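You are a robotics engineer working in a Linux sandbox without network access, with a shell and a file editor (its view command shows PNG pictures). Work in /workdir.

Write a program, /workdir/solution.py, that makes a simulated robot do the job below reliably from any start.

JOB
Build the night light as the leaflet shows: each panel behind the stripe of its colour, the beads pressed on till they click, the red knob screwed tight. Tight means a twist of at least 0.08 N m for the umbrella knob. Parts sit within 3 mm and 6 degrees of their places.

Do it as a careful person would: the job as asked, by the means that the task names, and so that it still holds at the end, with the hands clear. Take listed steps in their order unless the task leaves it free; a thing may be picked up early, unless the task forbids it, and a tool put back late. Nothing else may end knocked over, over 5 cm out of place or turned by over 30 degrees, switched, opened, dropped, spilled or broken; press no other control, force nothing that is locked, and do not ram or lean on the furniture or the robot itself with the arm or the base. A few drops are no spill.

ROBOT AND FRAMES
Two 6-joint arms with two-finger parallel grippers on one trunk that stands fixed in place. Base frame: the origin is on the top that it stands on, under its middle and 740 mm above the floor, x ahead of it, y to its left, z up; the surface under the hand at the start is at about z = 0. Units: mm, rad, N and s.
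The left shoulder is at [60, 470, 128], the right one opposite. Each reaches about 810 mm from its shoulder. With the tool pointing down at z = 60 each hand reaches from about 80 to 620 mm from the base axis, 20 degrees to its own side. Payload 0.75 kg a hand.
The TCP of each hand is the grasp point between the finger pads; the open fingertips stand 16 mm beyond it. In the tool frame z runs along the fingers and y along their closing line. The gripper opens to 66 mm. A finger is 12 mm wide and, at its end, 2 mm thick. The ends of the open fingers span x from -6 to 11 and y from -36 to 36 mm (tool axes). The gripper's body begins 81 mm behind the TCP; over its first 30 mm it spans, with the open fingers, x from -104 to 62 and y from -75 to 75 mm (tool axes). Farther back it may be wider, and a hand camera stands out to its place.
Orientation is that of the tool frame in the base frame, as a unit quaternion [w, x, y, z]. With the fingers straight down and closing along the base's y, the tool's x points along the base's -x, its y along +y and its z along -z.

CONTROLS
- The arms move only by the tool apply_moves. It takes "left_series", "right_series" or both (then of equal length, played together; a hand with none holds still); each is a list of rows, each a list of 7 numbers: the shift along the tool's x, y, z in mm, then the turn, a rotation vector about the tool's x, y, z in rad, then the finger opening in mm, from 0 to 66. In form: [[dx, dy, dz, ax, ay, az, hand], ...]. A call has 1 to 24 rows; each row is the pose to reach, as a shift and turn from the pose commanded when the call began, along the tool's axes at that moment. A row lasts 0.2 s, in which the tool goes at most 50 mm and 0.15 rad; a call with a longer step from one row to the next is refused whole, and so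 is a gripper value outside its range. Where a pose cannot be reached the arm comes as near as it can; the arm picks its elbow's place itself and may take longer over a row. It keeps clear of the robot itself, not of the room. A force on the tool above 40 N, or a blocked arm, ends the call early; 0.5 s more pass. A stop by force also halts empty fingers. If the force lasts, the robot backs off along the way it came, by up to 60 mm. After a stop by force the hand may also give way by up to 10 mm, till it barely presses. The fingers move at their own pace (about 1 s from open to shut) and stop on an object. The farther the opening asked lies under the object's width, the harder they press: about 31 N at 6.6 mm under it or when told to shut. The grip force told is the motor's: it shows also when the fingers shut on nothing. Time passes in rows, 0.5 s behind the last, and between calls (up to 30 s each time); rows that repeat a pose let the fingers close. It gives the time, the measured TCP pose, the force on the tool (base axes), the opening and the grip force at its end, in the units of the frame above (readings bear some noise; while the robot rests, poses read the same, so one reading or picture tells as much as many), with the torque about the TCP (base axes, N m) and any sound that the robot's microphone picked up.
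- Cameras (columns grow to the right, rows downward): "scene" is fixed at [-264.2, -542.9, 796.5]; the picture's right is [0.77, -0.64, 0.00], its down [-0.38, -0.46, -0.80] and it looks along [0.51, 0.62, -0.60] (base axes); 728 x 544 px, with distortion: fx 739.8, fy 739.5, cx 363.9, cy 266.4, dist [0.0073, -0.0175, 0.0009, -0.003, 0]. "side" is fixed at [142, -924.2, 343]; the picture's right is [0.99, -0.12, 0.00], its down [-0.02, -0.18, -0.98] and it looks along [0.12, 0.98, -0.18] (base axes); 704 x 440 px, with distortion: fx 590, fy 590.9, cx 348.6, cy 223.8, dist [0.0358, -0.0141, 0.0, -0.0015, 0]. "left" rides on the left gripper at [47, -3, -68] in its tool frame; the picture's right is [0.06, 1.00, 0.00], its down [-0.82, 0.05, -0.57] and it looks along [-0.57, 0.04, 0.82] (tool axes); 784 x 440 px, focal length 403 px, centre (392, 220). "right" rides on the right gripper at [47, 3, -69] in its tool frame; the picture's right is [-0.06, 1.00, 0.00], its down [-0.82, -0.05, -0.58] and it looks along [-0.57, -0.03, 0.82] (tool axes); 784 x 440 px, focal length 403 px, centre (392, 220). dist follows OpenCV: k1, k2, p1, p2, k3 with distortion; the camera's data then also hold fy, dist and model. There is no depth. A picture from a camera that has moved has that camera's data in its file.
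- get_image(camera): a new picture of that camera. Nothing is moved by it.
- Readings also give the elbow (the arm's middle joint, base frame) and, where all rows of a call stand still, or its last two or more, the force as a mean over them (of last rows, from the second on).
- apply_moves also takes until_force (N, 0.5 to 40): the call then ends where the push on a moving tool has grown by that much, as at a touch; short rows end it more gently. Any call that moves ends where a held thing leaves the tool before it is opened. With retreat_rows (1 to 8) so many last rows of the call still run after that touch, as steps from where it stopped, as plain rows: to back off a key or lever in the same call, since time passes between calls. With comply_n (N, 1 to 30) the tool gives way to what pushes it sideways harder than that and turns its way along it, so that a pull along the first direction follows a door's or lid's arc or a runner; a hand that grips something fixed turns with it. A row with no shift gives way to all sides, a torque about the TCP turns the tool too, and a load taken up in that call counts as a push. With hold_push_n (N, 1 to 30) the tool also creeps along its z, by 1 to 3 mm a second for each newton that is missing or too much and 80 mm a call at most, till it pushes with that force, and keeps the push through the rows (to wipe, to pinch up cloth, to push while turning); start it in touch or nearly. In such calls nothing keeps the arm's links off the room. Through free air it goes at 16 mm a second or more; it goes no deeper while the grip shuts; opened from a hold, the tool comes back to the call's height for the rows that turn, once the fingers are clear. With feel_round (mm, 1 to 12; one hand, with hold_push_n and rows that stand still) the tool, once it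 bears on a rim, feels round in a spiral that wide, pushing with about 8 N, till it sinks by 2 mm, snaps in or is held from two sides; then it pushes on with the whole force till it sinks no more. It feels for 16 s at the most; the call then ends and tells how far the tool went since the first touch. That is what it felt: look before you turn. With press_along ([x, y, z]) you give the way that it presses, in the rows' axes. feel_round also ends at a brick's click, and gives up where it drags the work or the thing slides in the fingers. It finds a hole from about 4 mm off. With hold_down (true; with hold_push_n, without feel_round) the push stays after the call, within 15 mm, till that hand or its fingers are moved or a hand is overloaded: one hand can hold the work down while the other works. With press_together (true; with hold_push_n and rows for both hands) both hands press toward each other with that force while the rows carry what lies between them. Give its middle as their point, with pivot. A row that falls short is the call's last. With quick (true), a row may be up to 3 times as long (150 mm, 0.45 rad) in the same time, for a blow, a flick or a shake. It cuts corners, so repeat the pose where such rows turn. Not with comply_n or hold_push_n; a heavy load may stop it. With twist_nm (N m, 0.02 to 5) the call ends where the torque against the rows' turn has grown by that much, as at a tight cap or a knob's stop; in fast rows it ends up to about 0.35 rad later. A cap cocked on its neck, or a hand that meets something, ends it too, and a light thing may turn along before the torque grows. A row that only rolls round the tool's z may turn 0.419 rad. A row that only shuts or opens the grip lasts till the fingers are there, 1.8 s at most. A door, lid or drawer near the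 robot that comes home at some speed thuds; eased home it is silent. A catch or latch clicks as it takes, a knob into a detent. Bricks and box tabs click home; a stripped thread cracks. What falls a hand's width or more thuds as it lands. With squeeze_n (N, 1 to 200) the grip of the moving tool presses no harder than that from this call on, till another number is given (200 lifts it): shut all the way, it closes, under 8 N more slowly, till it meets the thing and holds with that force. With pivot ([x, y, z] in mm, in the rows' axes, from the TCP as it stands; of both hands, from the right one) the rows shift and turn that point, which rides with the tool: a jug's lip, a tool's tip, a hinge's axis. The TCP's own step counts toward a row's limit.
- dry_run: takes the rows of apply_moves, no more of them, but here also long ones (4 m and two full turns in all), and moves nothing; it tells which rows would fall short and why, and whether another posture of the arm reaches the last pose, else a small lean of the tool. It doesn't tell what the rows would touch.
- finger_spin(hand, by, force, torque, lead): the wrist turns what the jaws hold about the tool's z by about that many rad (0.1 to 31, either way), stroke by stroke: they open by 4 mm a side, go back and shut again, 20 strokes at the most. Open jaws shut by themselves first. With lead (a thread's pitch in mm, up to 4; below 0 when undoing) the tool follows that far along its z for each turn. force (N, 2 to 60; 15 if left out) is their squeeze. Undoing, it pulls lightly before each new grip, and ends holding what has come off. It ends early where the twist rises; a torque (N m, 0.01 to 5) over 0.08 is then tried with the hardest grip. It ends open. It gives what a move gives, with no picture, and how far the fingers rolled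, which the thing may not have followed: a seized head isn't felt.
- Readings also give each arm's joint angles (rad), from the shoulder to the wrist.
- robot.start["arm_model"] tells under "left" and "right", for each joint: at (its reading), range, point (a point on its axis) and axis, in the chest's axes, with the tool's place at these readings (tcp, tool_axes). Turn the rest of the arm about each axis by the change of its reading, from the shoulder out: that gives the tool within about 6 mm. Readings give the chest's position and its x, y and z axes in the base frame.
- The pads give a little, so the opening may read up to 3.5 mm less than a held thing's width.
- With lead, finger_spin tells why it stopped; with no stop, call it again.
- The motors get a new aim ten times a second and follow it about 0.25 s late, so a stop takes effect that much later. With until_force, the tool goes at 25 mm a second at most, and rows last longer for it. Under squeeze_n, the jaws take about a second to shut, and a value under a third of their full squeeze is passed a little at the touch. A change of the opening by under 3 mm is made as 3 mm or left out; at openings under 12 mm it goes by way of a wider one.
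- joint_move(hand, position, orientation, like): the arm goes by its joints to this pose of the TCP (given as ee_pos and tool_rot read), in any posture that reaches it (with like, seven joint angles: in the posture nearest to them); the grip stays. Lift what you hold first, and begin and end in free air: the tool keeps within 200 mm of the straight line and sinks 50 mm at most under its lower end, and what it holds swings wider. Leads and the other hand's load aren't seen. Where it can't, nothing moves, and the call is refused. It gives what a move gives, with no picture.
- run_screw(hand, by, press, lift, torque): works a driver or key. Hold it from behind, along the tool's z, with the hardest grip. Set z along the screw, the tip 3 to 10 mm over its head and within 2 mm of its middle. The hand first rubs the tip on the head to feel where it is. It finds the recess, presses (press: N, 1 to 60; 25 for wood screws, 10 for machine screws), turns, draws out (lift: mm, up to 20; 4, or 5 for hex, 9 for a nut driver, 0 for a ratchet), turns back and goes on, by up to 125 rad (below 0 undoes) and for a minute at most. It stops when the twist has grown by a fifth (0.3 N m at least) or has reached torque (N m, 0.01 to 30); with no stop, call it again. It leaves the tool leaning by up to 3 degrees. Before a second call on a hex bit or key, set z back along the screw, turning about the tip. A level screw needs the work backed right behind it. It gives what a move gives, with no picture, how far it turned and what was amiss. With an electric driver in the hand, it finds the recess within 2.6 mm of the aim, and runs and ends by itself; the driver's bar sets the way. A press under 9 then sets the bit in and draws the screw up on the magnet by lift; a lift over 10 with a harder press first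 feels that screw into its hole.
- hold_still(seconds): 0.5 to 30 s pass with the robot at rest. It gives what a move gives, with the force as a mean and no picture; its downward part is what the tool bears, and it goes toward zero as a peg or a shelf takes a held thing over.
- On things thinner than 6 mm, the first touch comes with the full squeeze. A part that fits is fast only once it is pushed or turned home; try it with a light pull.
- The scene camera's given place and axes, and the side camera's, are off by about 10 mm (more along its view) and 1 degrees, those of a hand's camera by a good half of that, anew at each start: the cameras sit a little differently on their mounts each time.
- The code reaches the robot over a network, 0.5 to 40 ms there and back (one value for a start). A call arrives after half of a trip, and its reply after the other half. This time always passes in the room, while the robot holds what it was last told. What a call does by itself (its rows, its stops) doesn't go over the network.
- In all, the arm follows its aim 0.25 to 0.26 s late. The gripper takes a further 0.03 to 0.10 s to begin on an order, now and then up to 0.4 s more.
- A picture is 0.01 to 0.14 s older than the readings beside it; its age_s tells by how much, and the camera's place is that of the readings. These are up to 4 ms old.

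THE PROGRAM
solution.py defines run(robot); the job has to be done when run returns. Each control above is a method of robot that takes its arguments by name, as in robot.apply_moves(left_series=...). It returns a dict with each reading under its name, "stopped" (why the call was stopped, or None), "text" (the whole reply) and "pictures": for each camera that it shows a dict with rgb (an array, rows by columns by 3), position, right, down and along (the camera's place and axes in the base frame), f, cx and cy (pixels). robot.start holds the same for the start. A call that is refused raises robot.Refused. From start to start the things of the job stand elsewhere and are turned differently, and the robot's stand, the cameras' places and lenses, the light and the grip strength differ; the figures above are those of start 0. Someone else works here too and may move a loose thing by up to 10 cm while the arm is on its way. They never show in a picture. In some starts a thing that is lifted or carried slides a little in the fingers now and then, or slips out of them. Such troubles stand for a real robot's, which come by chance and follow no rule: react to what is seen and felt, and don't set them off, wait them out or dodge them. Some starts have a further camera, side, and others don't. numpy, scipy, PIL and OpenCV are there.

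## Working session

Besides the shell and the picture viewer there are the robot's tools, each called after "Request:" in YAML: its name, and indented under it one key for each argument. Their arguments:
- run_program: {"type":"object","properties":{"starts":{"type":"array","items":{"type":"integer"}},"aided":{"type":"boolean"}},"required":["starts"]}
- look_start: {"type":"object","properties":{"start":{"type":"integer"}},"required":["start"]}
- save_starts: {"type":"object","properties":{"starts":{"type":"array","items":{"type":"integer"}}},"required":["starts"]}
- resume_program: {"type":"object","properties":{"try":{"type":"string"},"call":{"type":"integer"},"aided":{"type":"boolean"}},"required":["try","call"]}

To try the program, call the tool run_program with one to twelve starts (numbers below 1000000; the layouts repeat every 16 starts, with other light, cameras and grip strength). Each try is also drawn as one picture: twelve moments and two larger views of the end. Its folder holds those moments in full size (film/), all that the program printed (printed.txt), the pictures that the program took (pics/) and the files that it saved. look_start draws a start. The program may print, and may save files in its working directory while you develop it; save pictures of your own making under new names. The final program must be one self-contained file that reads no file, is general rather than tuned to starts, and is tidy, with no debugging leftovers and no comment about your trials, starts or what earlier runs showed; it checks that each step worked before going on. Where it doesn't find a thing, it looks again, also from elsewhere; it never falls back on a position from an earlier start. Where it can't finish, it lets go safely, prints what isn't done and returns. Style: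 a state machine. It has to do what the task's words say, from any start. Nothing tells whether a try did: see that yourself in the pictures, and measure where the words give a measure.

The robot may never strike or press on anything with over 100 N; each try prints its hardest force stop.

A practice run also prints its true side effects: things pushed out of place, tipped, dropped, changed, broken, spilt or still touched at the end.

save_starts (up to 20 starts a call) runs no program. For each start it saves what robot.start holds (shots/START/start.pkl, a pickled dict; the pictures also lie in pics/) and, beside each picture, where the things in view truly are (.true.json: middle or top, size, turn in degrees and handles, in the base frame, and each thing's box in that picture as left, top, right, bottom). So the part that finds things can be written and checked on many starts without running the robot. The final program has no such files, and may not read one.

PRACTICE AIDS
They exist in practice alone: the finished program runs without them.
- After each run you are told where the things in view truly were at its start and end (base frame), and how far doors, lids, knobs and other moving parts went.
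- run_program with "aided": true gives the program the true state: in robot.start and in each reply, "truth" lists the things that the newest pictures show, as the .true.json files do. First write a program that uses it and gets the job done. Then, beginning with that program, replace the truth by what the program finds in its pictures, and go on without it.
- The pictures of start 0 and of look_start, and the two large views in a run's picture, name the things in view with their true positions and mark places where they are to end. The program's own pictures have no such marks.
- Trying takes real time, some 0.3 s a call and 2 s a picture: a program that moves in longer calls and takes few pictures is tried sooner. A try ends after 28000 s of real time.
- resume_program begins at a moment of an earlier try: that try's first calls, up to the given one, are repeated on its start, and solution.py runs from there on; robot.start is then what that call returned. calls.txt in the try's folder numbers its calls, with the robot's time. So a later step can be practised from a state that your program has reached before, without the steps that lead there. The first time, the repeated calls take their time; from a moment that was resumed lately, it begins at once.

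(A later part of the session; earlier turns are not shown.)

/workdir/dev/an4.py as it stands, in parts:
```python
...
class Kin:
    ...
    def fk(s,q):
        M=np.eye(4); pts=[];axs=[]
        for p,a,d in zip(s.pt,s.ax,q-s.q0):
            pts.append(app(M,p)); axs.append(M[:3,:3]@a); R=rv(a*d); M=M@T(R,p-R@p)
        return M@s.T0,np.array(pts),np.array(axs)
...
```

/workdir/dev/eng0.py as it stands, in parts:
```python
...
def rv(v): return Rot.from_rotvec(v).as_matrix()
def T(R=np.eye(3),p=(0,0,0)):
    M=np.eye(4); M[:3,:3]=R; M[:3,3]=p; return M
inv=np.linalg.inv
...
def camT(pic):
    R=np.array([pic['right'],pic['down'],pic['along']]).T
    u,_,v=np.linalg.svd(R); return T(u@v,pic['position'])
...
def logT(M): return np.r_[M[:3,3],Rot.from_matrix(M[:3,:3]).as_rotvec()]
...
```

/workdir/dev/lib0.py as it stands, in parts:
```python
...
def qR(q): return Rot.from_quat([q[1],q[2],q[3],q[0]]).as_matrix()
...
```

View /workdir/v/a.png

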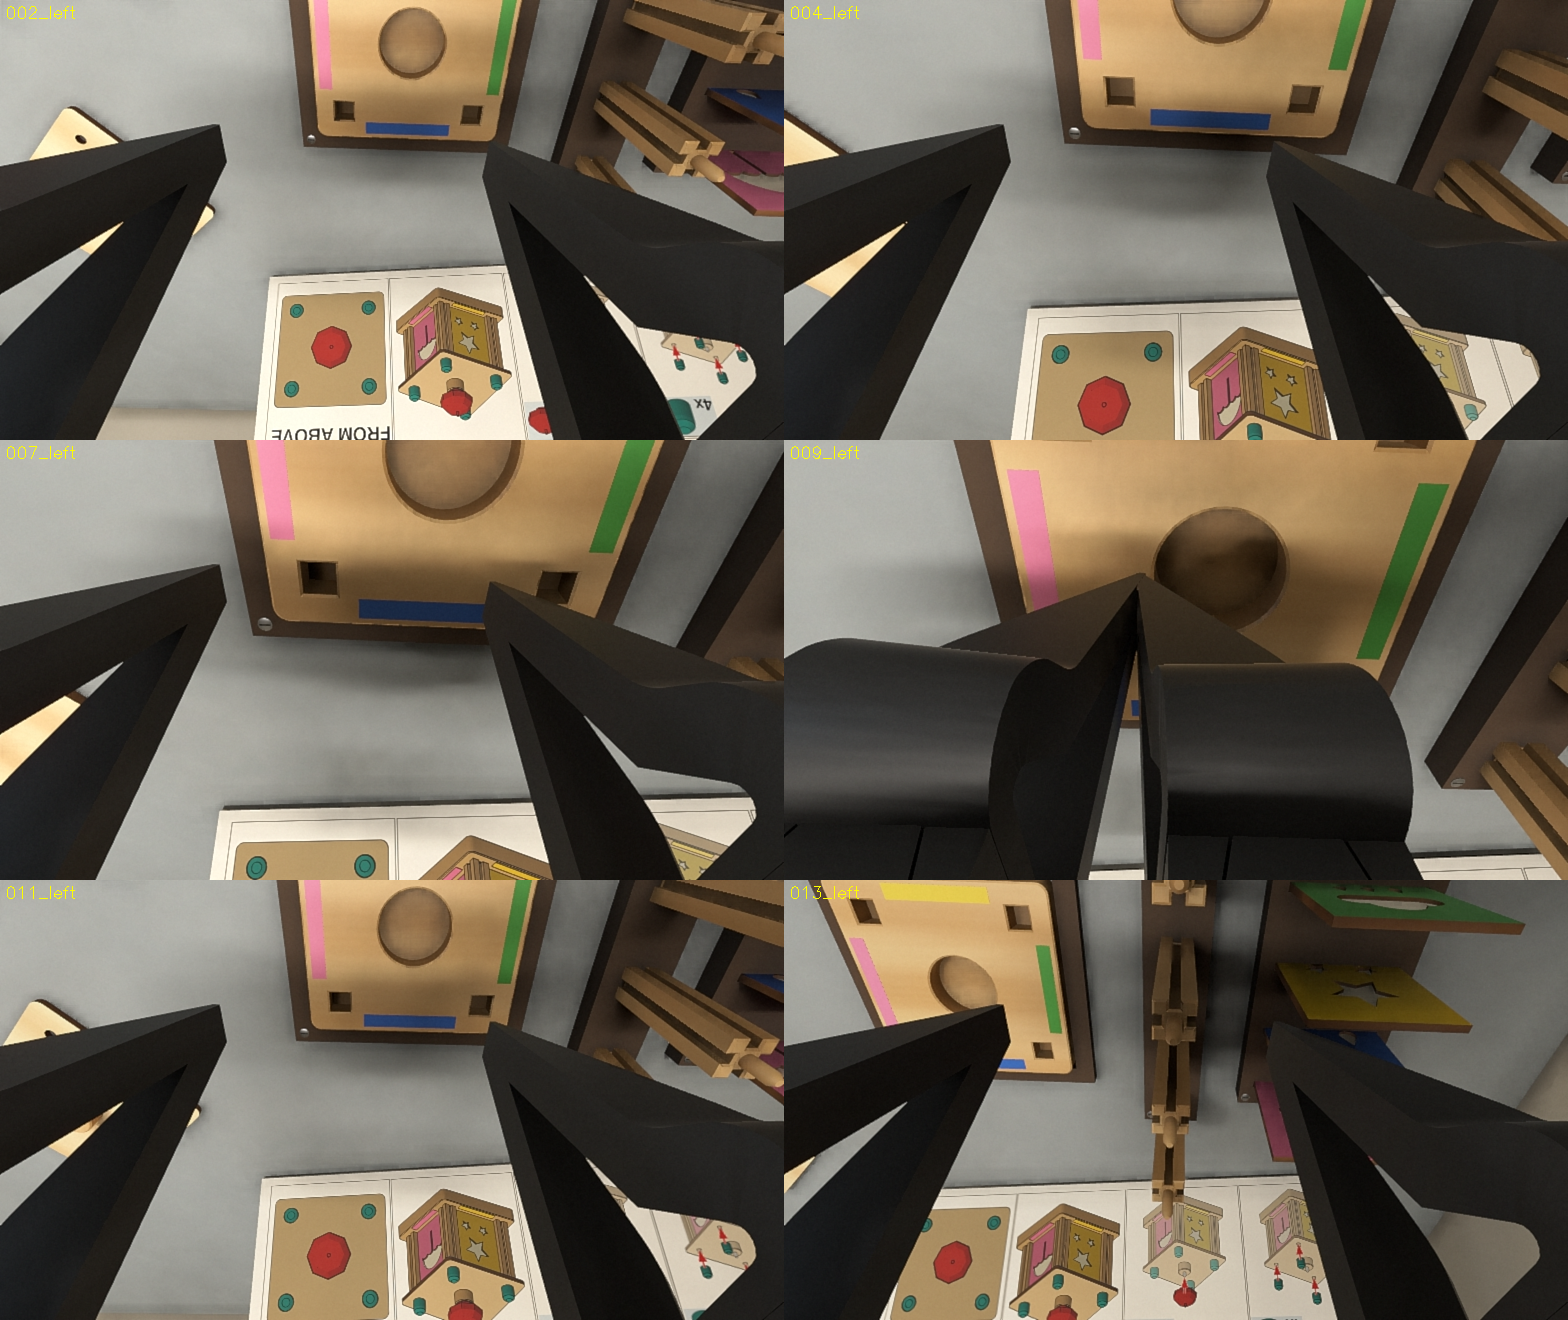

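View /workdir/v/b.png

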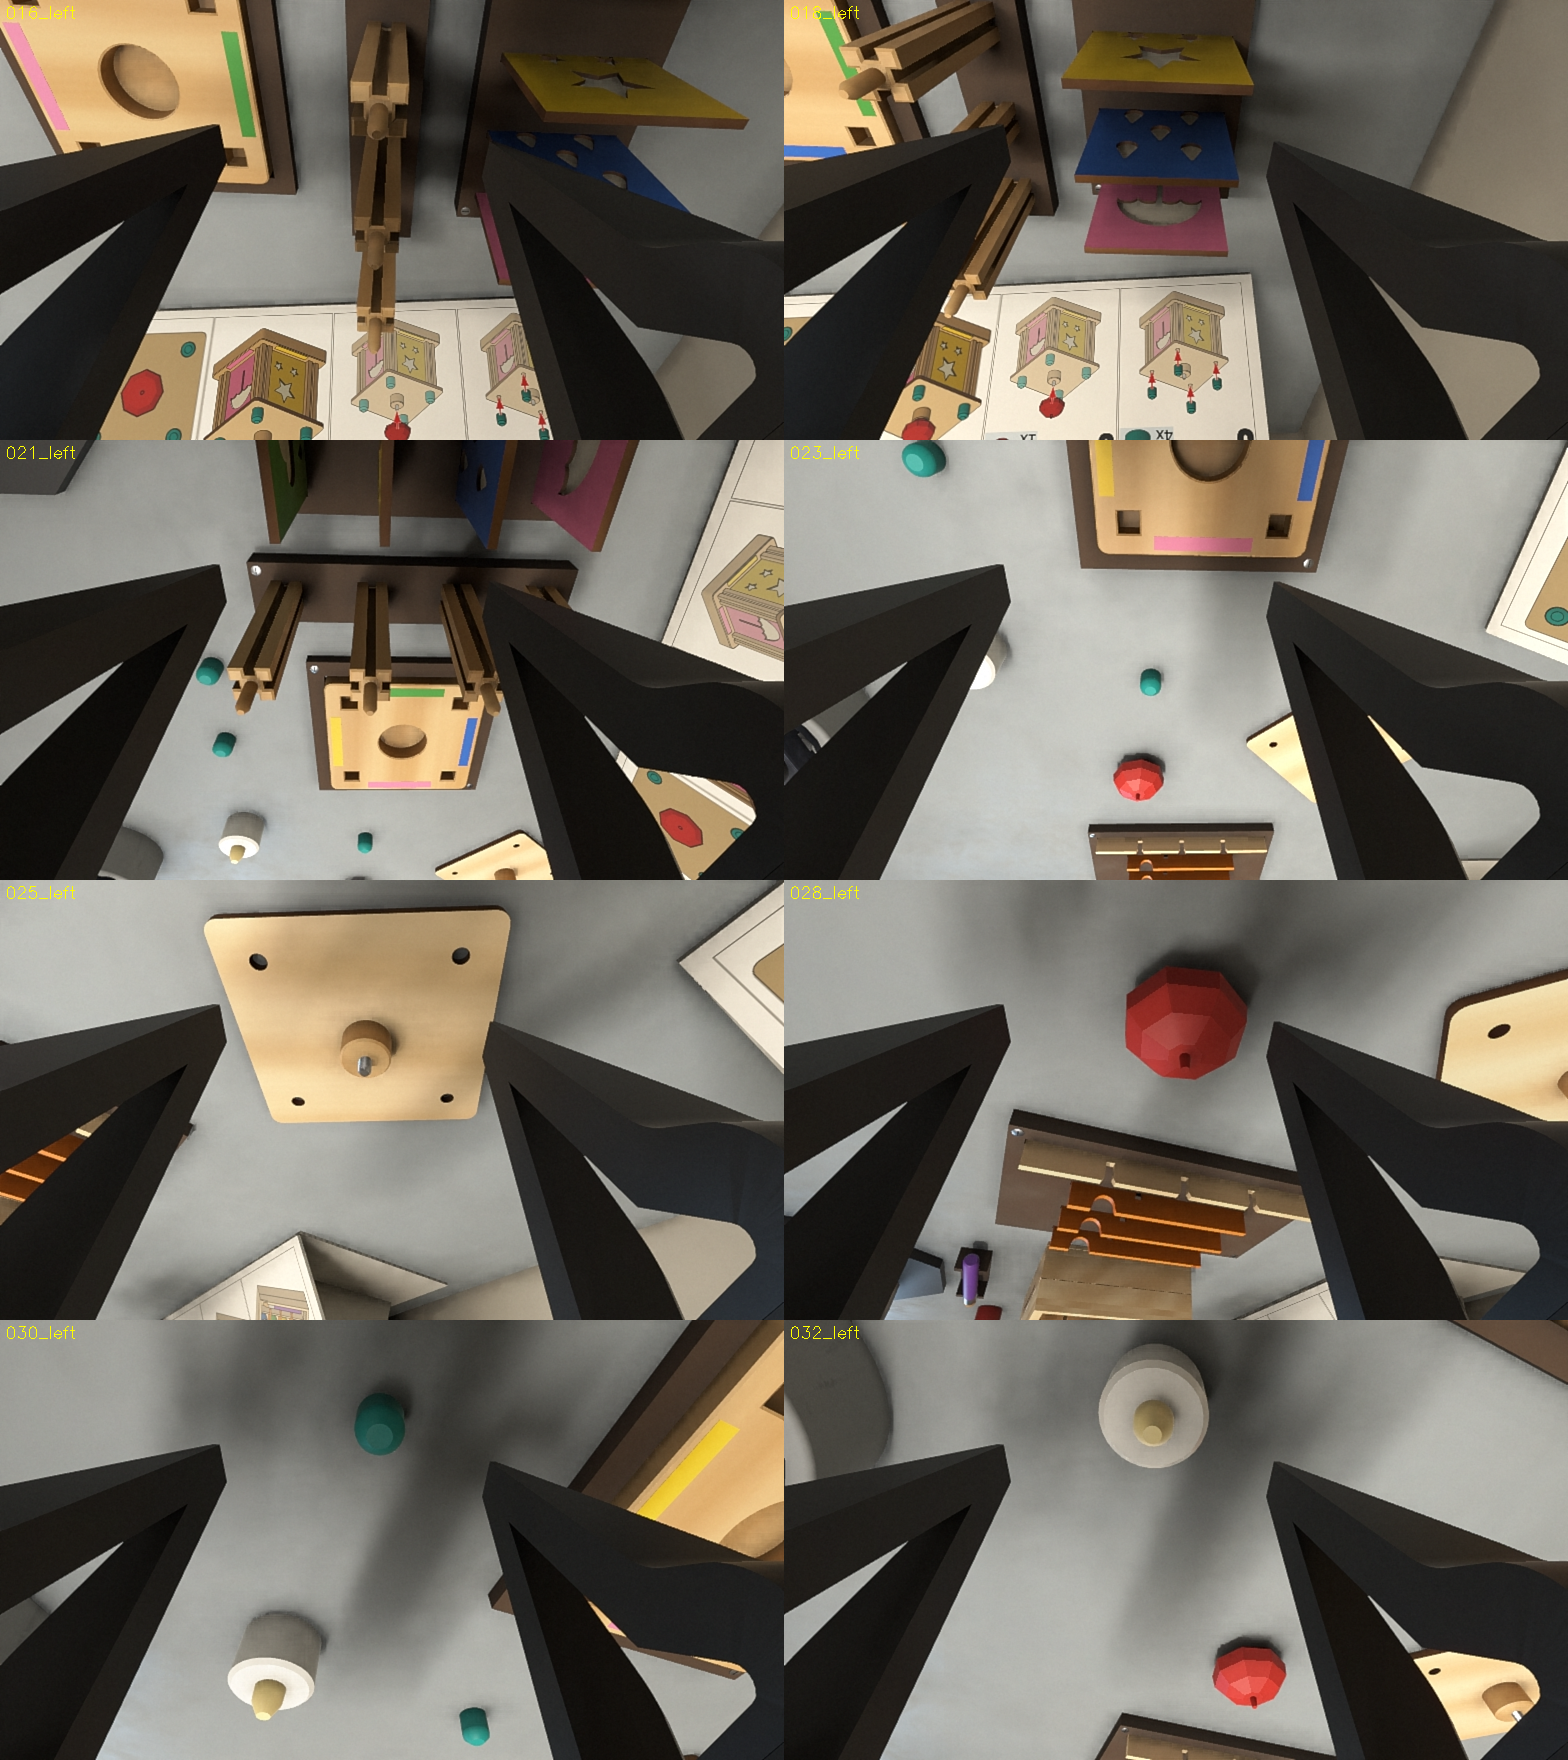

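```bash
cd /workdir; cat > dev/an9.py <<'E'
import pickle,sys,numpy as np,cv2
sys.path.insert(0,'dev')
from eng0 import *
from lib0 import qR
np.set_printoptions(precision=3,suppress=True,linewidth=200)
for s in range(20):
    st=pickle.load(open(f'shots/{s}/start.pkl','rb'))
    p=st['pictures']['left']; tool=T(qR(st['left_tool_rot']),st['left_ee_pos']); C=inv(tool)@camT(p)
    print(s,C[:3,3],C[:3,0],C[:3,2],p['f'],p['cx'],p['cy'],st['left_ee_pos'],st['right_ee_pos'],list(st['pictures']))
print(st['arm_model']['left'])
tiles=[]
for s in (0,3):
    st,log=pickle.load(open(f'runs/007_start{s}/log.pkl','rb'))
    print([e['r']['left_finger_gap'] for e in log[:9]])
    row=[]
    for e in (log[0],log[4],log[5]):
        im=e['pic']['rgb']; im=(255*(im/255.)**.5).astype('u1'); row.append(im)
    tiles.append(np.vstack(row))
cv2.imwrite('v/a.png',np.hstack(tiles)[...,::-1])
E
python3 dev/an9.py
```

```text
0 [ 47.474  -2.9   -69.242] [ 0.061  0.998 -0.002] [-0.574  0.036  0.818] 403.4 392.0 220.0 [323.6, 494.4, 279.8] [395.8, -470.0, 203.3] ['scene', 'right', 'left', 'side']
1 [ 46.463  -2.99  -69.35 ] [0.06  0.998 0.001] [-0.573  0.034  0.819] 403.4 392.0 220.0 [272.4, 403.2, 301.8] [395.4, -469.5, 203.2] ['scene', 'right', 'left', 'side']
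2 [ 47.451  -2.139 -69.242] [0.06  0.998 0.003] [-0.574  0.032  0.819] 403.4 392.0 220.0 [304.0, 356.9, 255.4] [395.2, -470.6, 203.5] ['scene', 'right', 'left', 'side']
3 [ 47.179  -2.607 -69.246] [ 0.058  0.998 -0.   ] [-0.575  0.034  0.818] 403.4 392.0 220.0 [335.0, 493.8, 292.5] [395.8, -470.3, 203.5] ['scene', 'right', 'left', 'side']
4 [ 46.877  -2.321 -69.46 ] [0.059 0.998 0.002] [-0.575  0.033  0.818] 403.4 392.0 220.0 [328.7, 455.0, 271.4] [395.5, -470.2, 203.3] ['scene', 'right', 'left', 'side']
5 [ 47.23   -3.315 -69.452] [0.061 0.998 0.001] [-0.575  0.034  0.817] 403.4 392.0 220.0 [301.4, 416.3, 279.3] [288.7, 1.5, 211.4] ['scene', 'right', 'left', 'side']
6 [ 47.052  -2.476 -69.442] [ 0.06   0.998 -0.001] [-0.574  0.035  0.818] 403.4 392.0 220.0 [282.4, 309.0, 311.5] [395.6, -468.8, 203.2] ['scene', 'right', 'left', 'side']
7 [ 47.54   -2.98  -69.754] [0.06  0.998 0.   ] [-0.575  0.034  0.818] 403.4 392.0 220.0 [348.5, 416.6, 310.6] [288.9, 10.7, 210.9] ['scene', 'right', 'left', 'side']
8 [ 46.657  -2.082 -69.443] [0.059 0.998 0.002] [-0.573  0.032  0.819] 403.4 392.0 220.0 [260.1, 392.2, 328.4] [395.2, -469.1, 203.5] ['scene', 'right', 'left', 'side']
9 [ 46.635  -2.213 -69.655] [ 0.061  0.998 -0.   ] [-0.574  0.035  0.818] 403.4 392.0 220.0 [389.5, 412.4, 244.4] [289.0, 4.1, 211.0] ['scene', 'right', 'left', 'side']
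10 [ 47.54   -2.58  -69.751] [0.059 0.998 0.001] [-0.572  0.033  0.82 ] 403.4 392.0 220.0 [322.0, 333.8, 270.7] [395.8, -471.1, 203.6] ['scene', 'right', 'left', 'side']
11 [ 46.733  -2.422 -69.154] [0.06  0.998 0.003] [-0.575  0.032  0.818] 403.4 392.0 220.0 [315.2, 426.6, 298.3] [395.8, -469.1, 203.5] ['scene', 'right', 'left', 'side']
12 [ 46.691  -2.796 -69.468] [0.059 0.998 0.001] [-0.572  0.033  0.819] 403.4 392.0 220.0 [306.9, 320.5, 327.4] [289.1, 5.3, 210.8] ['scene', 'right', 'left', 'side']
13 [ 47.13   -2.715 -69.351] [0.062 0.998 0.   ] [-0.573  0.035  0.818] 403.4 392.0 220.0 [403.3, 434.4, 257.3] [395.5, -469.7, 203.3] ['scene', 'right', 'left', 'side']
14 [ 46.773  -3.1   -69.152] [ 0.058  0.998 -0.   ] [-0.574  0.034  0.818] 403.4 392.0 220.0 [348.1, 482.9, 321.8] [395.7, -470.3, 203.0] ['scene', 'right', 'left', 'side']
15 [ 46.79   -2.475 -69.351] [ 0.061  0.998 -0.   ] [-0.575  0.035  0.817] 403.4 392.0 220.0 [305.9, 369.7, 303.0] [395.6, -470.5, 203.7] ['scene', 'right', 'left', 'side']
16 [ 46.59   -2.536 -69.36 ] [ 0.06   0.998 -0.   ] [-0.573  0.035  0.819] 403.4 392.0 220.0 [305.9, 332.3, 288.3] [395.9, -470.1, 203.2] ['scene', 'right', 'left', 'side']
17 [ 47.298  -3.121 -69.544] [0.059 0.998 0.001] [-0.573  0.033  0.819] 403.4 392.0 220.0 [320.4, 466.4, 311.2] [288.7, 9.6, 211.3] ['scene', 'right', 'left', 'side']
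18 [ 47.238  -2.16  -69.543] [0.059 0.998 0.   ] [-0.574  0.034  0.818] 403.4 392.0 220.0 [309.2, 474.3, 283.6] [395.3, -470.5, 203.5] ['scene', 'right', 'left', 'side']
19 [ 46.886  -3.077 -69.054] [0.06  0.998 0.001] [-0.573  0.034  0.819] 403.4 392.0 220.0 [262.3, 382.4, 306.3] [395.5, -470.4, 203.4] ['scene', 'right', 'left', 'side']
{'at': [0.40998, -0.41504, 0.0, 1.71775, -0.00105, 1.85162, 0.40806], 'range': [[-3.05433, 3.05433], [-1.81514, 1.22173], [0.0, 0.0], [0.03491, 3.10669], [-3.05433, 3.05433], [-1.8326, 2.19911], [-3.05433, 3.05433]], 'point': [[60.0, 470.0, -48.0], [60.0, 470.0, 0.0], [60.0, 470.0, 0.0], [-1.0, 496.5, 298.6], [175.9, 419.6, 351.6], [264.3, 381.2, 378.0], [263.1, 381.8, 273.3]], 'axis': [[0.0, 0.0, -1.0], [0.3987, 0.9171, 0.0], [0.0, 0.0, 0.0], [0.3987, 0.9171, 0.0], [-0.8843, 0.3844, -0.2649], [0.3984, 0.9172, 0.001], [0.0113, -0.006, 0.9999]], 'slides': [False, False, False, False, False, False, False], 'tcp': [262.1, 382.4, 178.3], 'tool_axes': [[-0.9999, 0.001, 0.0105], [0.001, 1.0, 0.006], [-0.0105, 0.006, -0.9999]]}
[66.0, 55.1, 45.0, 35.1, 25.0, 17.9, 12.0, 3.9, 0.0]
[66.0, 55.0, 45.0, 35.0, 25.0, 18.0, 12.0, 4.0, 0.0]
```

View /workdir/v/a.png

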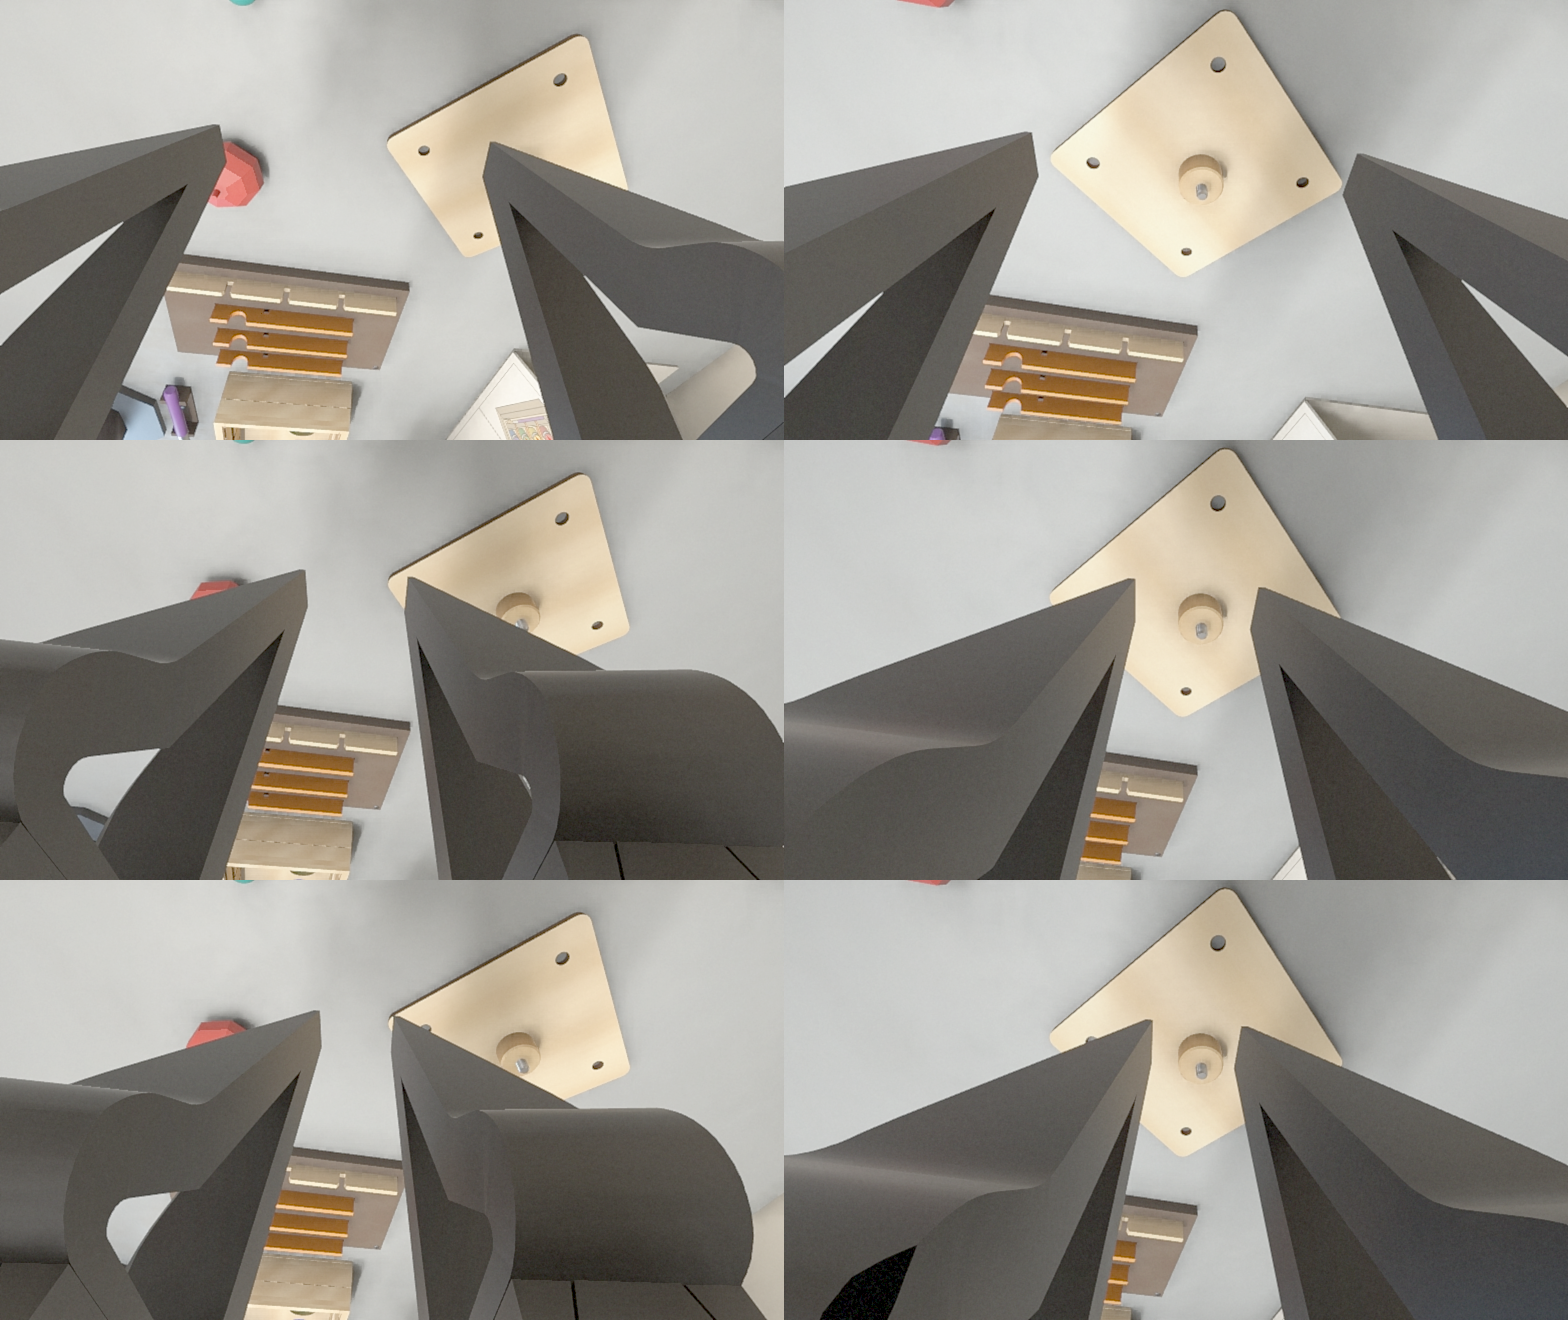

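```bash
cd /workdir; cat > dev/an10.py <<'E'
import pickle,sys,numpy as np,cv2
sys.path.insert(0,'dev')
from eng0 import *
from lib0 import qR
np.set_printoptions(precision=4,suppress=True,linewidth=200)
for s in (0,3,16):
    st,log=pickle.load(open(f'runs/003_start{s}/log.pkl','rb'))
    L=[inv(T(qR(e['r']['left_tool_rot']),e['r']['left_ee_pos']))@camT(e['pic']) for e in log if 'pic' in e]
    L=np.array(L); print(np.median(L,0)[:3],L[:,:3,3].std(0), Rot.from_matrix(L[:,:3,:3]).mean().as_rotvec())
    print(L[:8,:3,3].round(2).T)
tiles=[]
for s in range(16):
    st=pickle.load(open(f'shots/{s}/start.pkl','rb'))
    tiles.append(cv2.resize(st['pictures']['scene']['rgb'],(400,300),interpolation=cv2.INTER_AREA))
cv2.imwrite('v/a.png',np.vstack([np.hstack(tiles[i:i+4]) for i in range(0,16,4)])[...,::-1])
import json,glob
for s in range(16):
    th={}
    for f in glob.glob(f'shots/{s}/pics/*.true.json'):
        for t in json.load(open(f))['things']: th[(t['name'],tuple(t['centre'][:2]))]=t
    print(s,[(k[0].split()[-1],)+tuple(int(v) for v in k[1]) for k in sorted(th) if k[0].split()[-1] in('light','bead','knob','plate')])
E
python3 dev/an10.py
```

```text
[[  0.0604  -0.8167  -0.5739  47.1851]
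 [  0.9982   0.0493   0.0352  -3.0136]
 [ -0.0004  -0.575    0.8182 -69.1968]] [0.2883 0.2949 0.165 ] [-0.4904 -0.4611  1.459 ]
[[ 47.72  47.55  47.64  47.32  47.35  47.64  47.33  47.16]
 [ -3.14  -2.92  -2.86  -2.4   -2.75  -2.85  -2.54  -2.58]
 [-69.16 -68.98 -69.04 -69.29 -69.13 -68.75 -69.24 -69.45]]
[[  0.0586  -0.8167  -0.5741  47.4049]
 [  0.9983   0.0479   0.0339  -2.9062]
 [ -0.0001  -0.5751   0.8181 -69.2606]] [0.282  0.3052 0.1716] [-0.4901 -0.462   1.4607]
[[ 47.75  47.53  47.46  47.13  47.11  47.41  47.15  46.95]
 [ -2.59  -2.28  -2.46  -2.64  -2.22  -2.32  -2.36  -2.39]
 [-69.28 -69.28 -69.35 -69.21 -69.05 -69.3  -69.33 -69.78]]
[[  0.059   -0.8168  -0.574   47.0459]
 [  0.9983   0.0484   0.0339  -2.3843]
 [  0.0001  -0.575    0.8182 -69.4277]] [0.4517 0.4474 0.1869] [-0.4898 -0.4618  1.4603]
[[ 46.9   47.05  46.82  46.24  46.4   46.67  46.55  46.53]
 [ -2.35  -2.42  -2.23  -2.72  -2.81  -2.59  -3.54  -3.07]
 [-69.8  -69.66 -69.62 -69.29 -69.33 -69.32 -69.38 -69.42]]
0 [('light', 147, 48), ('bead', 99, 237), ('bead', 152, 171), ('bead', 157, 247), ('bead', 269, 21), ('plate', 434, -50), ('knob', 258, -86)]
1 [('light', 105, 133), ('bead', 165, 202), ('bead', 178, 250), ('bead', 182, 87), ('plate', 386, -17), ('knob', 161, -38)]
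2 [('light', 209, 111), ('bead', 127, 343), ('bead', 140, 259), ('bead', 145, 197), ('bead', 196, 266), ('plate', 350, 13), ('knob', 136, 40)]
3 [('light', 137, 156), ('bead', 138, 293), ('bead', 176, 253), ('bead', 183, 148), ('bead', 184, 105), ('plate', 360, -39), ('knob', 223, 37)]
4 [('light', 107, 82), ('bead', 152, 144), ('bead', 162, 251), ('bead', 177, 61), ('bead', 293, 78), ('plate', 355, -53), ('knob', 208, 6)]
5 [('light', 142, 75), ('bead', 138, 249), ('bead', 148, 165), ('bead', 177, 236), ('bead', 268, 71), ('plate', 476, -53), ('knob', 225, -12)]
6 [('light', 135, 112), ('bead', 139, 195), ('bead', 157, 231), ('bead', 205, 39), ('bead', 294, 48), ('plate', 313, -85), ('knob', 144, 32)]
7 [('light', 125, 131), ('bead', 149, 198), ('bead', 159, 254), ('bead', 188, 392), ('bead', 268, 15), ('plate', 446, -35), ('knob', 130, 54)]
8 [('light', 153, 63), ('bead', 86, 279), ('bead', 162, 176), ('bead', 162, 242), ('bead', 263, 10), ('plate', 470, -54), ('knob', 217, -48)]
9 [('light', 232, 54), ('bead', 110, 193), ('bead', 167, 225), ('bead', 185, 110), ('bead', 198, 262), ('plate', 376, -70), ('knob', 141, 42)]
10 [('light', 124, 168), ('bead', 115, 260), ('bead', 137, 222), ('bead', 170, 90), ('bead', 173, 252), ('plate', 360, -44), ('knob', 211, -13)]
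11 [('light', 137, 110), ('bead', 153, 181), ('bead', 156, 245), ('bead', 196, 246), ('bead', 208, 81), ('plate', 345, -11), ('knob', 226, 28)]
12 [('light', 130, 139), ('bead', 124, 215), ('bead', 189, 73), ('bead', 197, 207), ('bead', 217, 25), ('plate', 348, -31), ('knob', 155, -12)]
13 [('light', 118, 90), ('bead', 110, 261), ('bead', 156, 209), ('bead', 180, 282), ('bead', 195, 229), ('plate', 334, 5), ('knob', 199, 49)]
14 [('light', 164, 52), ('bead', 133, 271), ('bead', 178, 335), ('bead', 189, 254), ('bead', 263, 66), ('plate', 337, -57), ('knob', 101, 82)]
15 [('light', 131, 175), ('bead', 158, 304), ('bead', 186, 249), ('bead', 202, 165), ('bead', 263, 81), ('plate', 365, -27), ('knob', 193, 65)]
```

View /workdir/v/a.png

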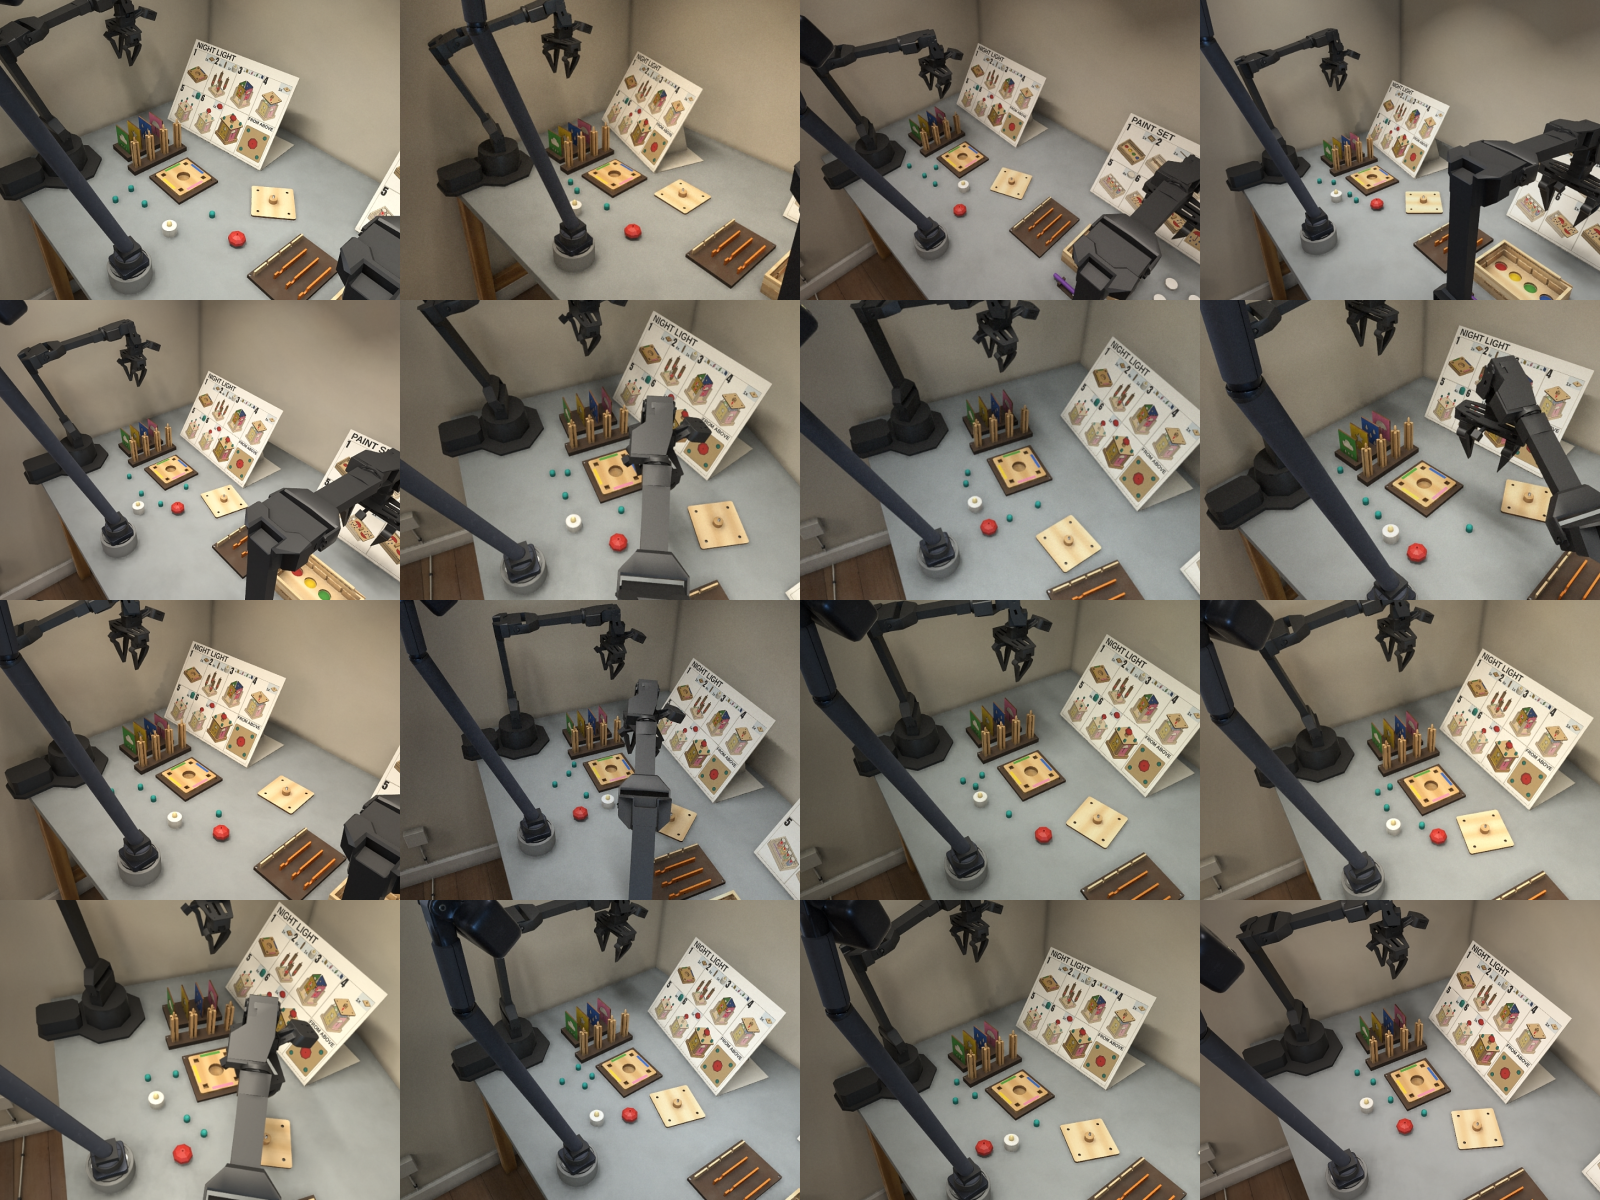

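```bash
cd /workdir; cat > dev/an10.py <<'E'
import pickle,sys,numpy as np,cv2
sys.path.insert(0,'dev')
from eng0 import *
from lib0 import qR
from an4 import Kin,J
np.set_printoptions(precision=2,suppress=True,linewidth=250)
Cn=T(rv([-0.4901,-0.4616,1.460]),[47.03,-2.62,-69.43])
for s in (0,):
    st,log=pickle.load(open(f'runs/003_start{s}/log.pkl','rb')); K=Kin(st['arm_model']['left'])
    for e in log:
        if 'pic' not in e: continue
        tp=camT(e['pic'])@inv(Cn); tr=T(qR(e['r']['left_tool_rot']),e['r']['left_ee_pos']); tq=K.fk(np.array(e['r']['left_joint angles'])[J])[0]
        print(e['tag'],e['r']['time_s'],tp[:3,3],'read',tr[:3,3]-tp[:3,3],logT(tr@inv(tp))[3:]*1e3,'fk',tq[:3,3]-tp[:3,3],logT(tq@inv(tp))[3:]*1e3)
E
python3 dev/an10.py | awk 'NR>14'
```

```text
cal 23.2 [242.83 171.02 189.4 ] read [0.07 0.48 0.2 ] [-0.65 -0.24 -1.61] fk [ 0.09  0.5  -0.07] [-1.29  0.17 -1.29]
cal 25.5 [253.45 242.5  227.52] read [ 0.75  0.3  -0.02] [-0.66  0.56 -1.22] fk [0.81 0.46 0.12] [-0.43 -0.34  0.18]
cal 26.9 [230.37 205.61 159.23] read [0.43 0.59 0.37] [-0.6   0.62 -0.69] fk [0.31 0.48 0.77] [-1.51 -0.15 -0.95]
cal 28.4 [298.58 159.64 196.88] read [ 0.22 -0.24 -0.18] [-1.13 -0.15 -2.47] fk [ 0.6   0.16 -0.22] [ 0.56  0.26 -0.89]
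cal 29.9 [257.32 203.3  152.5 ] read [0.38 0.3  0.4 ] [-1.37  1.5   0.58] fk [0.5  0.65 0.12] [ 0.4   0.5  -0.58]
cal 31.1 [232.4  243.64 169.27] read [0.4  0.46 0.23] [-1.63  0.78 -0.94] fk [0.4  0.58 0.21] [ 0.59  0.86 -0.91]
cal 32.2 [252.22 254.78 202.57] read [0.68 0.52 0.03] [-2.49 -0.59 -0.56] fk [0.85 0.49 0.09] [-1.41  0.9   0.49]
cal 34.2 [252.72 207.4  252.95] read [ 0.68 -0.2   0.35] [-1.06 -0.54 -2.47] fk [0.32 0.03 0.2 ] [-0.41  1.03 -1.49]
cal 35.8 [234.95 272.48 204.19] read [0.35 0.12 0.21] [ 0.79 -0.46 -2.49] fk [ 0.41 -0.15  0.2 ] [-0.6  -0.39 -2.06]
cal 36.9 [274.06 235.   218.87] read [0.24 0.2  0.23] [-0.44  2.47  0.32] fk [0.75 0.17 0.42] [-1.55 -0.   -0.97]
cal 38.5 [326.15 184.92 198.27] read [0.85 0.08 0.53] [ 0.15  0.51 -2.72] fk [ 0.3  -0.03  0.4 ] [-0.56  1.55 -2.17]
cal 40.0 [287.1  249.07 175.19] read [-0.1   0.13  0.31] [ 0.02 -0.79 -1.84] fk [ 0.23 -0.03  0.44] [-1.6  -0.78 -1.67]
cal 41.5 [357.04 233.34 225.22] read [ 0.66 -0.14  0.38] [-0.8   0.67 -1.73] fk [ 0.28 -0.04 -0.13] [ 0.34  2.15 -1.21]
cal 42.9 [359.72 194.45 221.98] read [ 0.58 -0.15  0.22] [-1.88 -0.98 -0.15] fk [0.48 0.07 0.08] [-0.56  1.38 -1.75]
cal 44.4 [311.04 216.77 165.62] read [0.26 0.03 0.28] [-0.84 -1.93 -1.06] fk [ 0.2   0.05 -0.28] [ 1.15  2.03 -0.49]
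cal 45.7 [349.69 214.75 205.95] read [0.51 0.15 0.35] [-0.53  0.82 -1.37] fk [ 0.29 -0.13  0.22] [-0.28 -0.53 -1.87]
cal 47.3 [326.3  222.13 240.63] read [ 0.2  -0.03  0.27] [-0.55  0.63 -1.19] fk [-0.08 -0.48  0.04] [-1.13  1.48 -1.07]
cal 48.6 [365.5  229.93 171.52] read [0.4  0.27 0.28] [ 0.87 -1.13 -1.29] fk [ 0.37 -0.02  0.52] [-0.33 -0.9  -2.52]
cal 50.1 [298.06 162.5  228.22] read [ 0.04 -0.3   0.18] [-1.78  1.04  0.26] fk [ 0.13 -0.47  0.12] [-0.77  0.74 -0.76]
cal 51.9 [363.8  143.91 163.04] read [ 0.3  -0.21 -0.04] [-0.38  1.23 -1.61] fk [ 0.17 -0.48  0.03] [-1.88 -0.36 -0.69]
cal 53.0 [354.53 168.06 186.55] read [ 0.47 -0.36  0.35] [-2.21 -0.66 -1.22] fk [0.27 0.16 0.18] [-0.13  0.59 -0.59]
cal 54.4 [412.63 178.41 233.26] read [0.47 0.19 0.04] [-0.77  1.06 -0.8 ] fk [ 0.25  0.04 -0.01] [-0.16  0.61 -1.  ]
cal 56.5 [305.87 225.46 247.72] read [0.13 0.04 0.38] [-0.58  0.47 -2.16] fk [0.14 0.1  0.23] [ 0.7  -0.44 -0.24]
cal 57.8 [283.59 192.51 241.12] read [-0.09 -0.11  0.18] [-0.24  1.11 -1.54] fk [-0.03 -0.08 -0.37] [ 0.11  0.65 -0.49]
cal 59.1 [299.58 194.23 237.5 ] read [ 0.12 -0.13  0.4 ] [-1.35  0.22 -0.25] fk [ 0.2  -0.06  0.46] [-0.16  0.26 -1.51]
cal 60.9 [306.47 214.65 175.65] read [ 0.73  0.05 -0.05] [-0.38 -0.63 -0.54] fk [0.65 0.19 0.55] [-1.13 -0.05 -1.19]
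cal 62.2 [329.6  259.46 205.48] read [0.5  0.14 0.12] [-0.94  0.87 -0.35] fk [0.57 0.18 0.51] [-0.53  0.18 -1.31]
cal 63.6 [280.85 203.48 234.2 ] read [0.45 0.02 0.1 ] [-0.38  1.13 -0.45] fk [ 0.6   0.16 -0.12] [ 0.3   1.08 -0.36]
cal 65.3 [313.69 177.27 238.  ] read [0.51 0.03 0.3 ] [-0.95  0.95 -1.77] fk [ 0.84  0.06 -0.01] [-1.1  -0.12 -1.3 ]
cal 67.0 [209.46 229.26 197.44] read [0.24 0.34 0.06] [ 0.27 -0.31 -0.06] fk [0.21 0.09 0.61] [-1.97 -0.2  -1.78]
cal 68.8 [295.07 140.89 207.17] read [ 0.53 -0.09  0.03] [ 0.02 -0.17 -1.3 ] fk [ 0.45 -0.14  0.37] [-1.07  0.44 -1.5 ]
down 71.0 [284.51 185.37 120.96] read [ 0.49 -0.07  0.14] [-1.28 -0.7  -1.18] fk [0.55 0.04 0.06] [-0.19  0.45 -2.27]
down 72.0 [285.01 185.94 108.02] read [0.39 0.16 0.18] [-0.96  0.1  -0.  ] fk [0.53 0.43 0.04] [ 1.46  0.63 -1.46]
down 72.9 [286.36 186.07  88.83] read [0.74 0.23 0.07] [-0.85  0.42 -1.03] fk [ 0.6  -0.07  0.31] [-1.35 -0.1  -1.6 ]
down 73.8 [288.48 185.86  69.35] read [0.12 0.04 0.15] [-0.66  0.6  -1.1 ] fk [ 0.25  0.19 -0.1 ] [-0.4   0.92 -2.16]
up 74.8 [284.35 191.07  76.9 ] read [ 0.45 -0.07  0.3 ] [ 0.27  0.22 -2.01] fk [0.51 0.28 0.45] [-0.87  0.27 -1.7 ]
up 75.7 [284.37 191.15  97.13] read [0.23 0.05 0.47] [-0.82 -0.59 -1.95] fk [-0.05  0.04  0.3 ] [ 0.2   1.08 -3.22]
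step0 78.6 [286.2  190.49  99.21] read [0.4  0.11 0.19] [-0.6   1.01 -1.58] fk [0.46 0.03 0.54] [-0.67  0.2  -1.32]
step0 80.8 [292.88 190.1  103.08] read [0.32 0.3  0.42] [-0.09 -0.22 -0.75] fk [0.25 0.4  0.17] [-0.1   0.32 -0.84]
step0 84.4 [291.42 188.82 103.  ] read [0.68 0.18 0.4 ] [-0.16  0.19 -1.08] fk [0.99 0.26 0.8 ] [-1.78 -0.67 -1.18]
step0 85.8 [287.61 187.33 101.79] read [0.69 0.17 0.31] [-1.47  0.84 -0.14] fk [ 0.68 -0.09  0.64] [-1.65 -0.38 -2.36]
step0 88.0 [281.76 187.98  99.98] read [ 0.44 -0.08 -0.08] [-2.13 -1.01 -1.14] fk [ 0.74 -0.31  0.11] [-1.35 -0.13 -1.52]
step0 90.1 [284.16 189.56 100.23] read [0.54 0.24 0.07] [-0.06  1.21 -0.19] fk [ 0.21  0.38 -0.32] [ 0.82  1.27 -1.61]
step1 93.0 [285.07 192.22  99.26] read [ 0.43 -0.02  0.04] [-0.41  1.93  0.22] fk [ 0.39 -0.19  0.01] [-0.26  0.52 -2.34]
step1 95.2 [285.25 197.32  99.55] read [0.45 0.28 0.25] [-0.27  1.57 -0.06] fk [0.27 0.38 0.4 ] [-0.08  0.56 -0.68]
step1 98.8 [284.37 194.95 101.57] read [0.33 0.05 0.13] [-0.75  0.02  0.17] fk [1.01 0.07 0.7 ] [-2.76 -1.39 -0.33]
step1 100.2 [284.65 190.92 104.59] read [ 0.55 -0.12  0.41] [ 0.85 -0.33 -1.79] fk [0.62 0.2  0.08] [ 0.57  0.87 -1.32]
step1 102.4 [285.05 184.98 102.73] read [0.75 0.72 0.07] [ 0.23  0.79 -0.81] fk [0.72 0.18 0.43] [-0.92 -0.24 -1.  ]
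step1 104.6 [285.47 185.54 102.26] read [0.73 0.66 0.04] [-0.12  1.67 -0.24] fk [ 0.45  0.61 -0.37] [ 1.17  1.3  -0.46]
step2 107.5 [284.12 188.23 101.57] read [0.48 0.17 0.23] [-1.8   0.76 -1.12] fk [0.7  0.6  0.57] [-1.06  0.06 -0.41]
step2 109.6 [283.59 189.16 105.43] read [ 0.61 -0.06  0.17] [-1.08 -0.37 -3.2 ] fk [0.97 0.07 0.35] [-1.43 -0.48 -0.12]
step2 113.2 [285.61 187.1  105.52] read [0.39 0.5  0.38] [-0.82 -1.1   0.28] fk [0.55 0.58 0.34] [ 0.39  0.54 -1.45]
step2 114.7 [286.19 186.79 104.12] read [0.41 0.21 0.28] [-1.41 -0.86 -1.63] fk [ 0.31  0.4  -0.24] [ 0.07  0.66 -1.12]
step2 116.8 [285.86 187.03 100.22] read [0.54 0.17 0.08] [ 0.76 -0.2   0.09] fk [0.62 0.08 0.06] [-0.88 -0.37 -1.66]
step2 119.0 [283.91 189.58 100.09] read [0.29 0.22 0.31] [-1.64  0.85 -0.23] fk [0.42 0.41 0.27] [ 0.26  0.8  -1.65]
```

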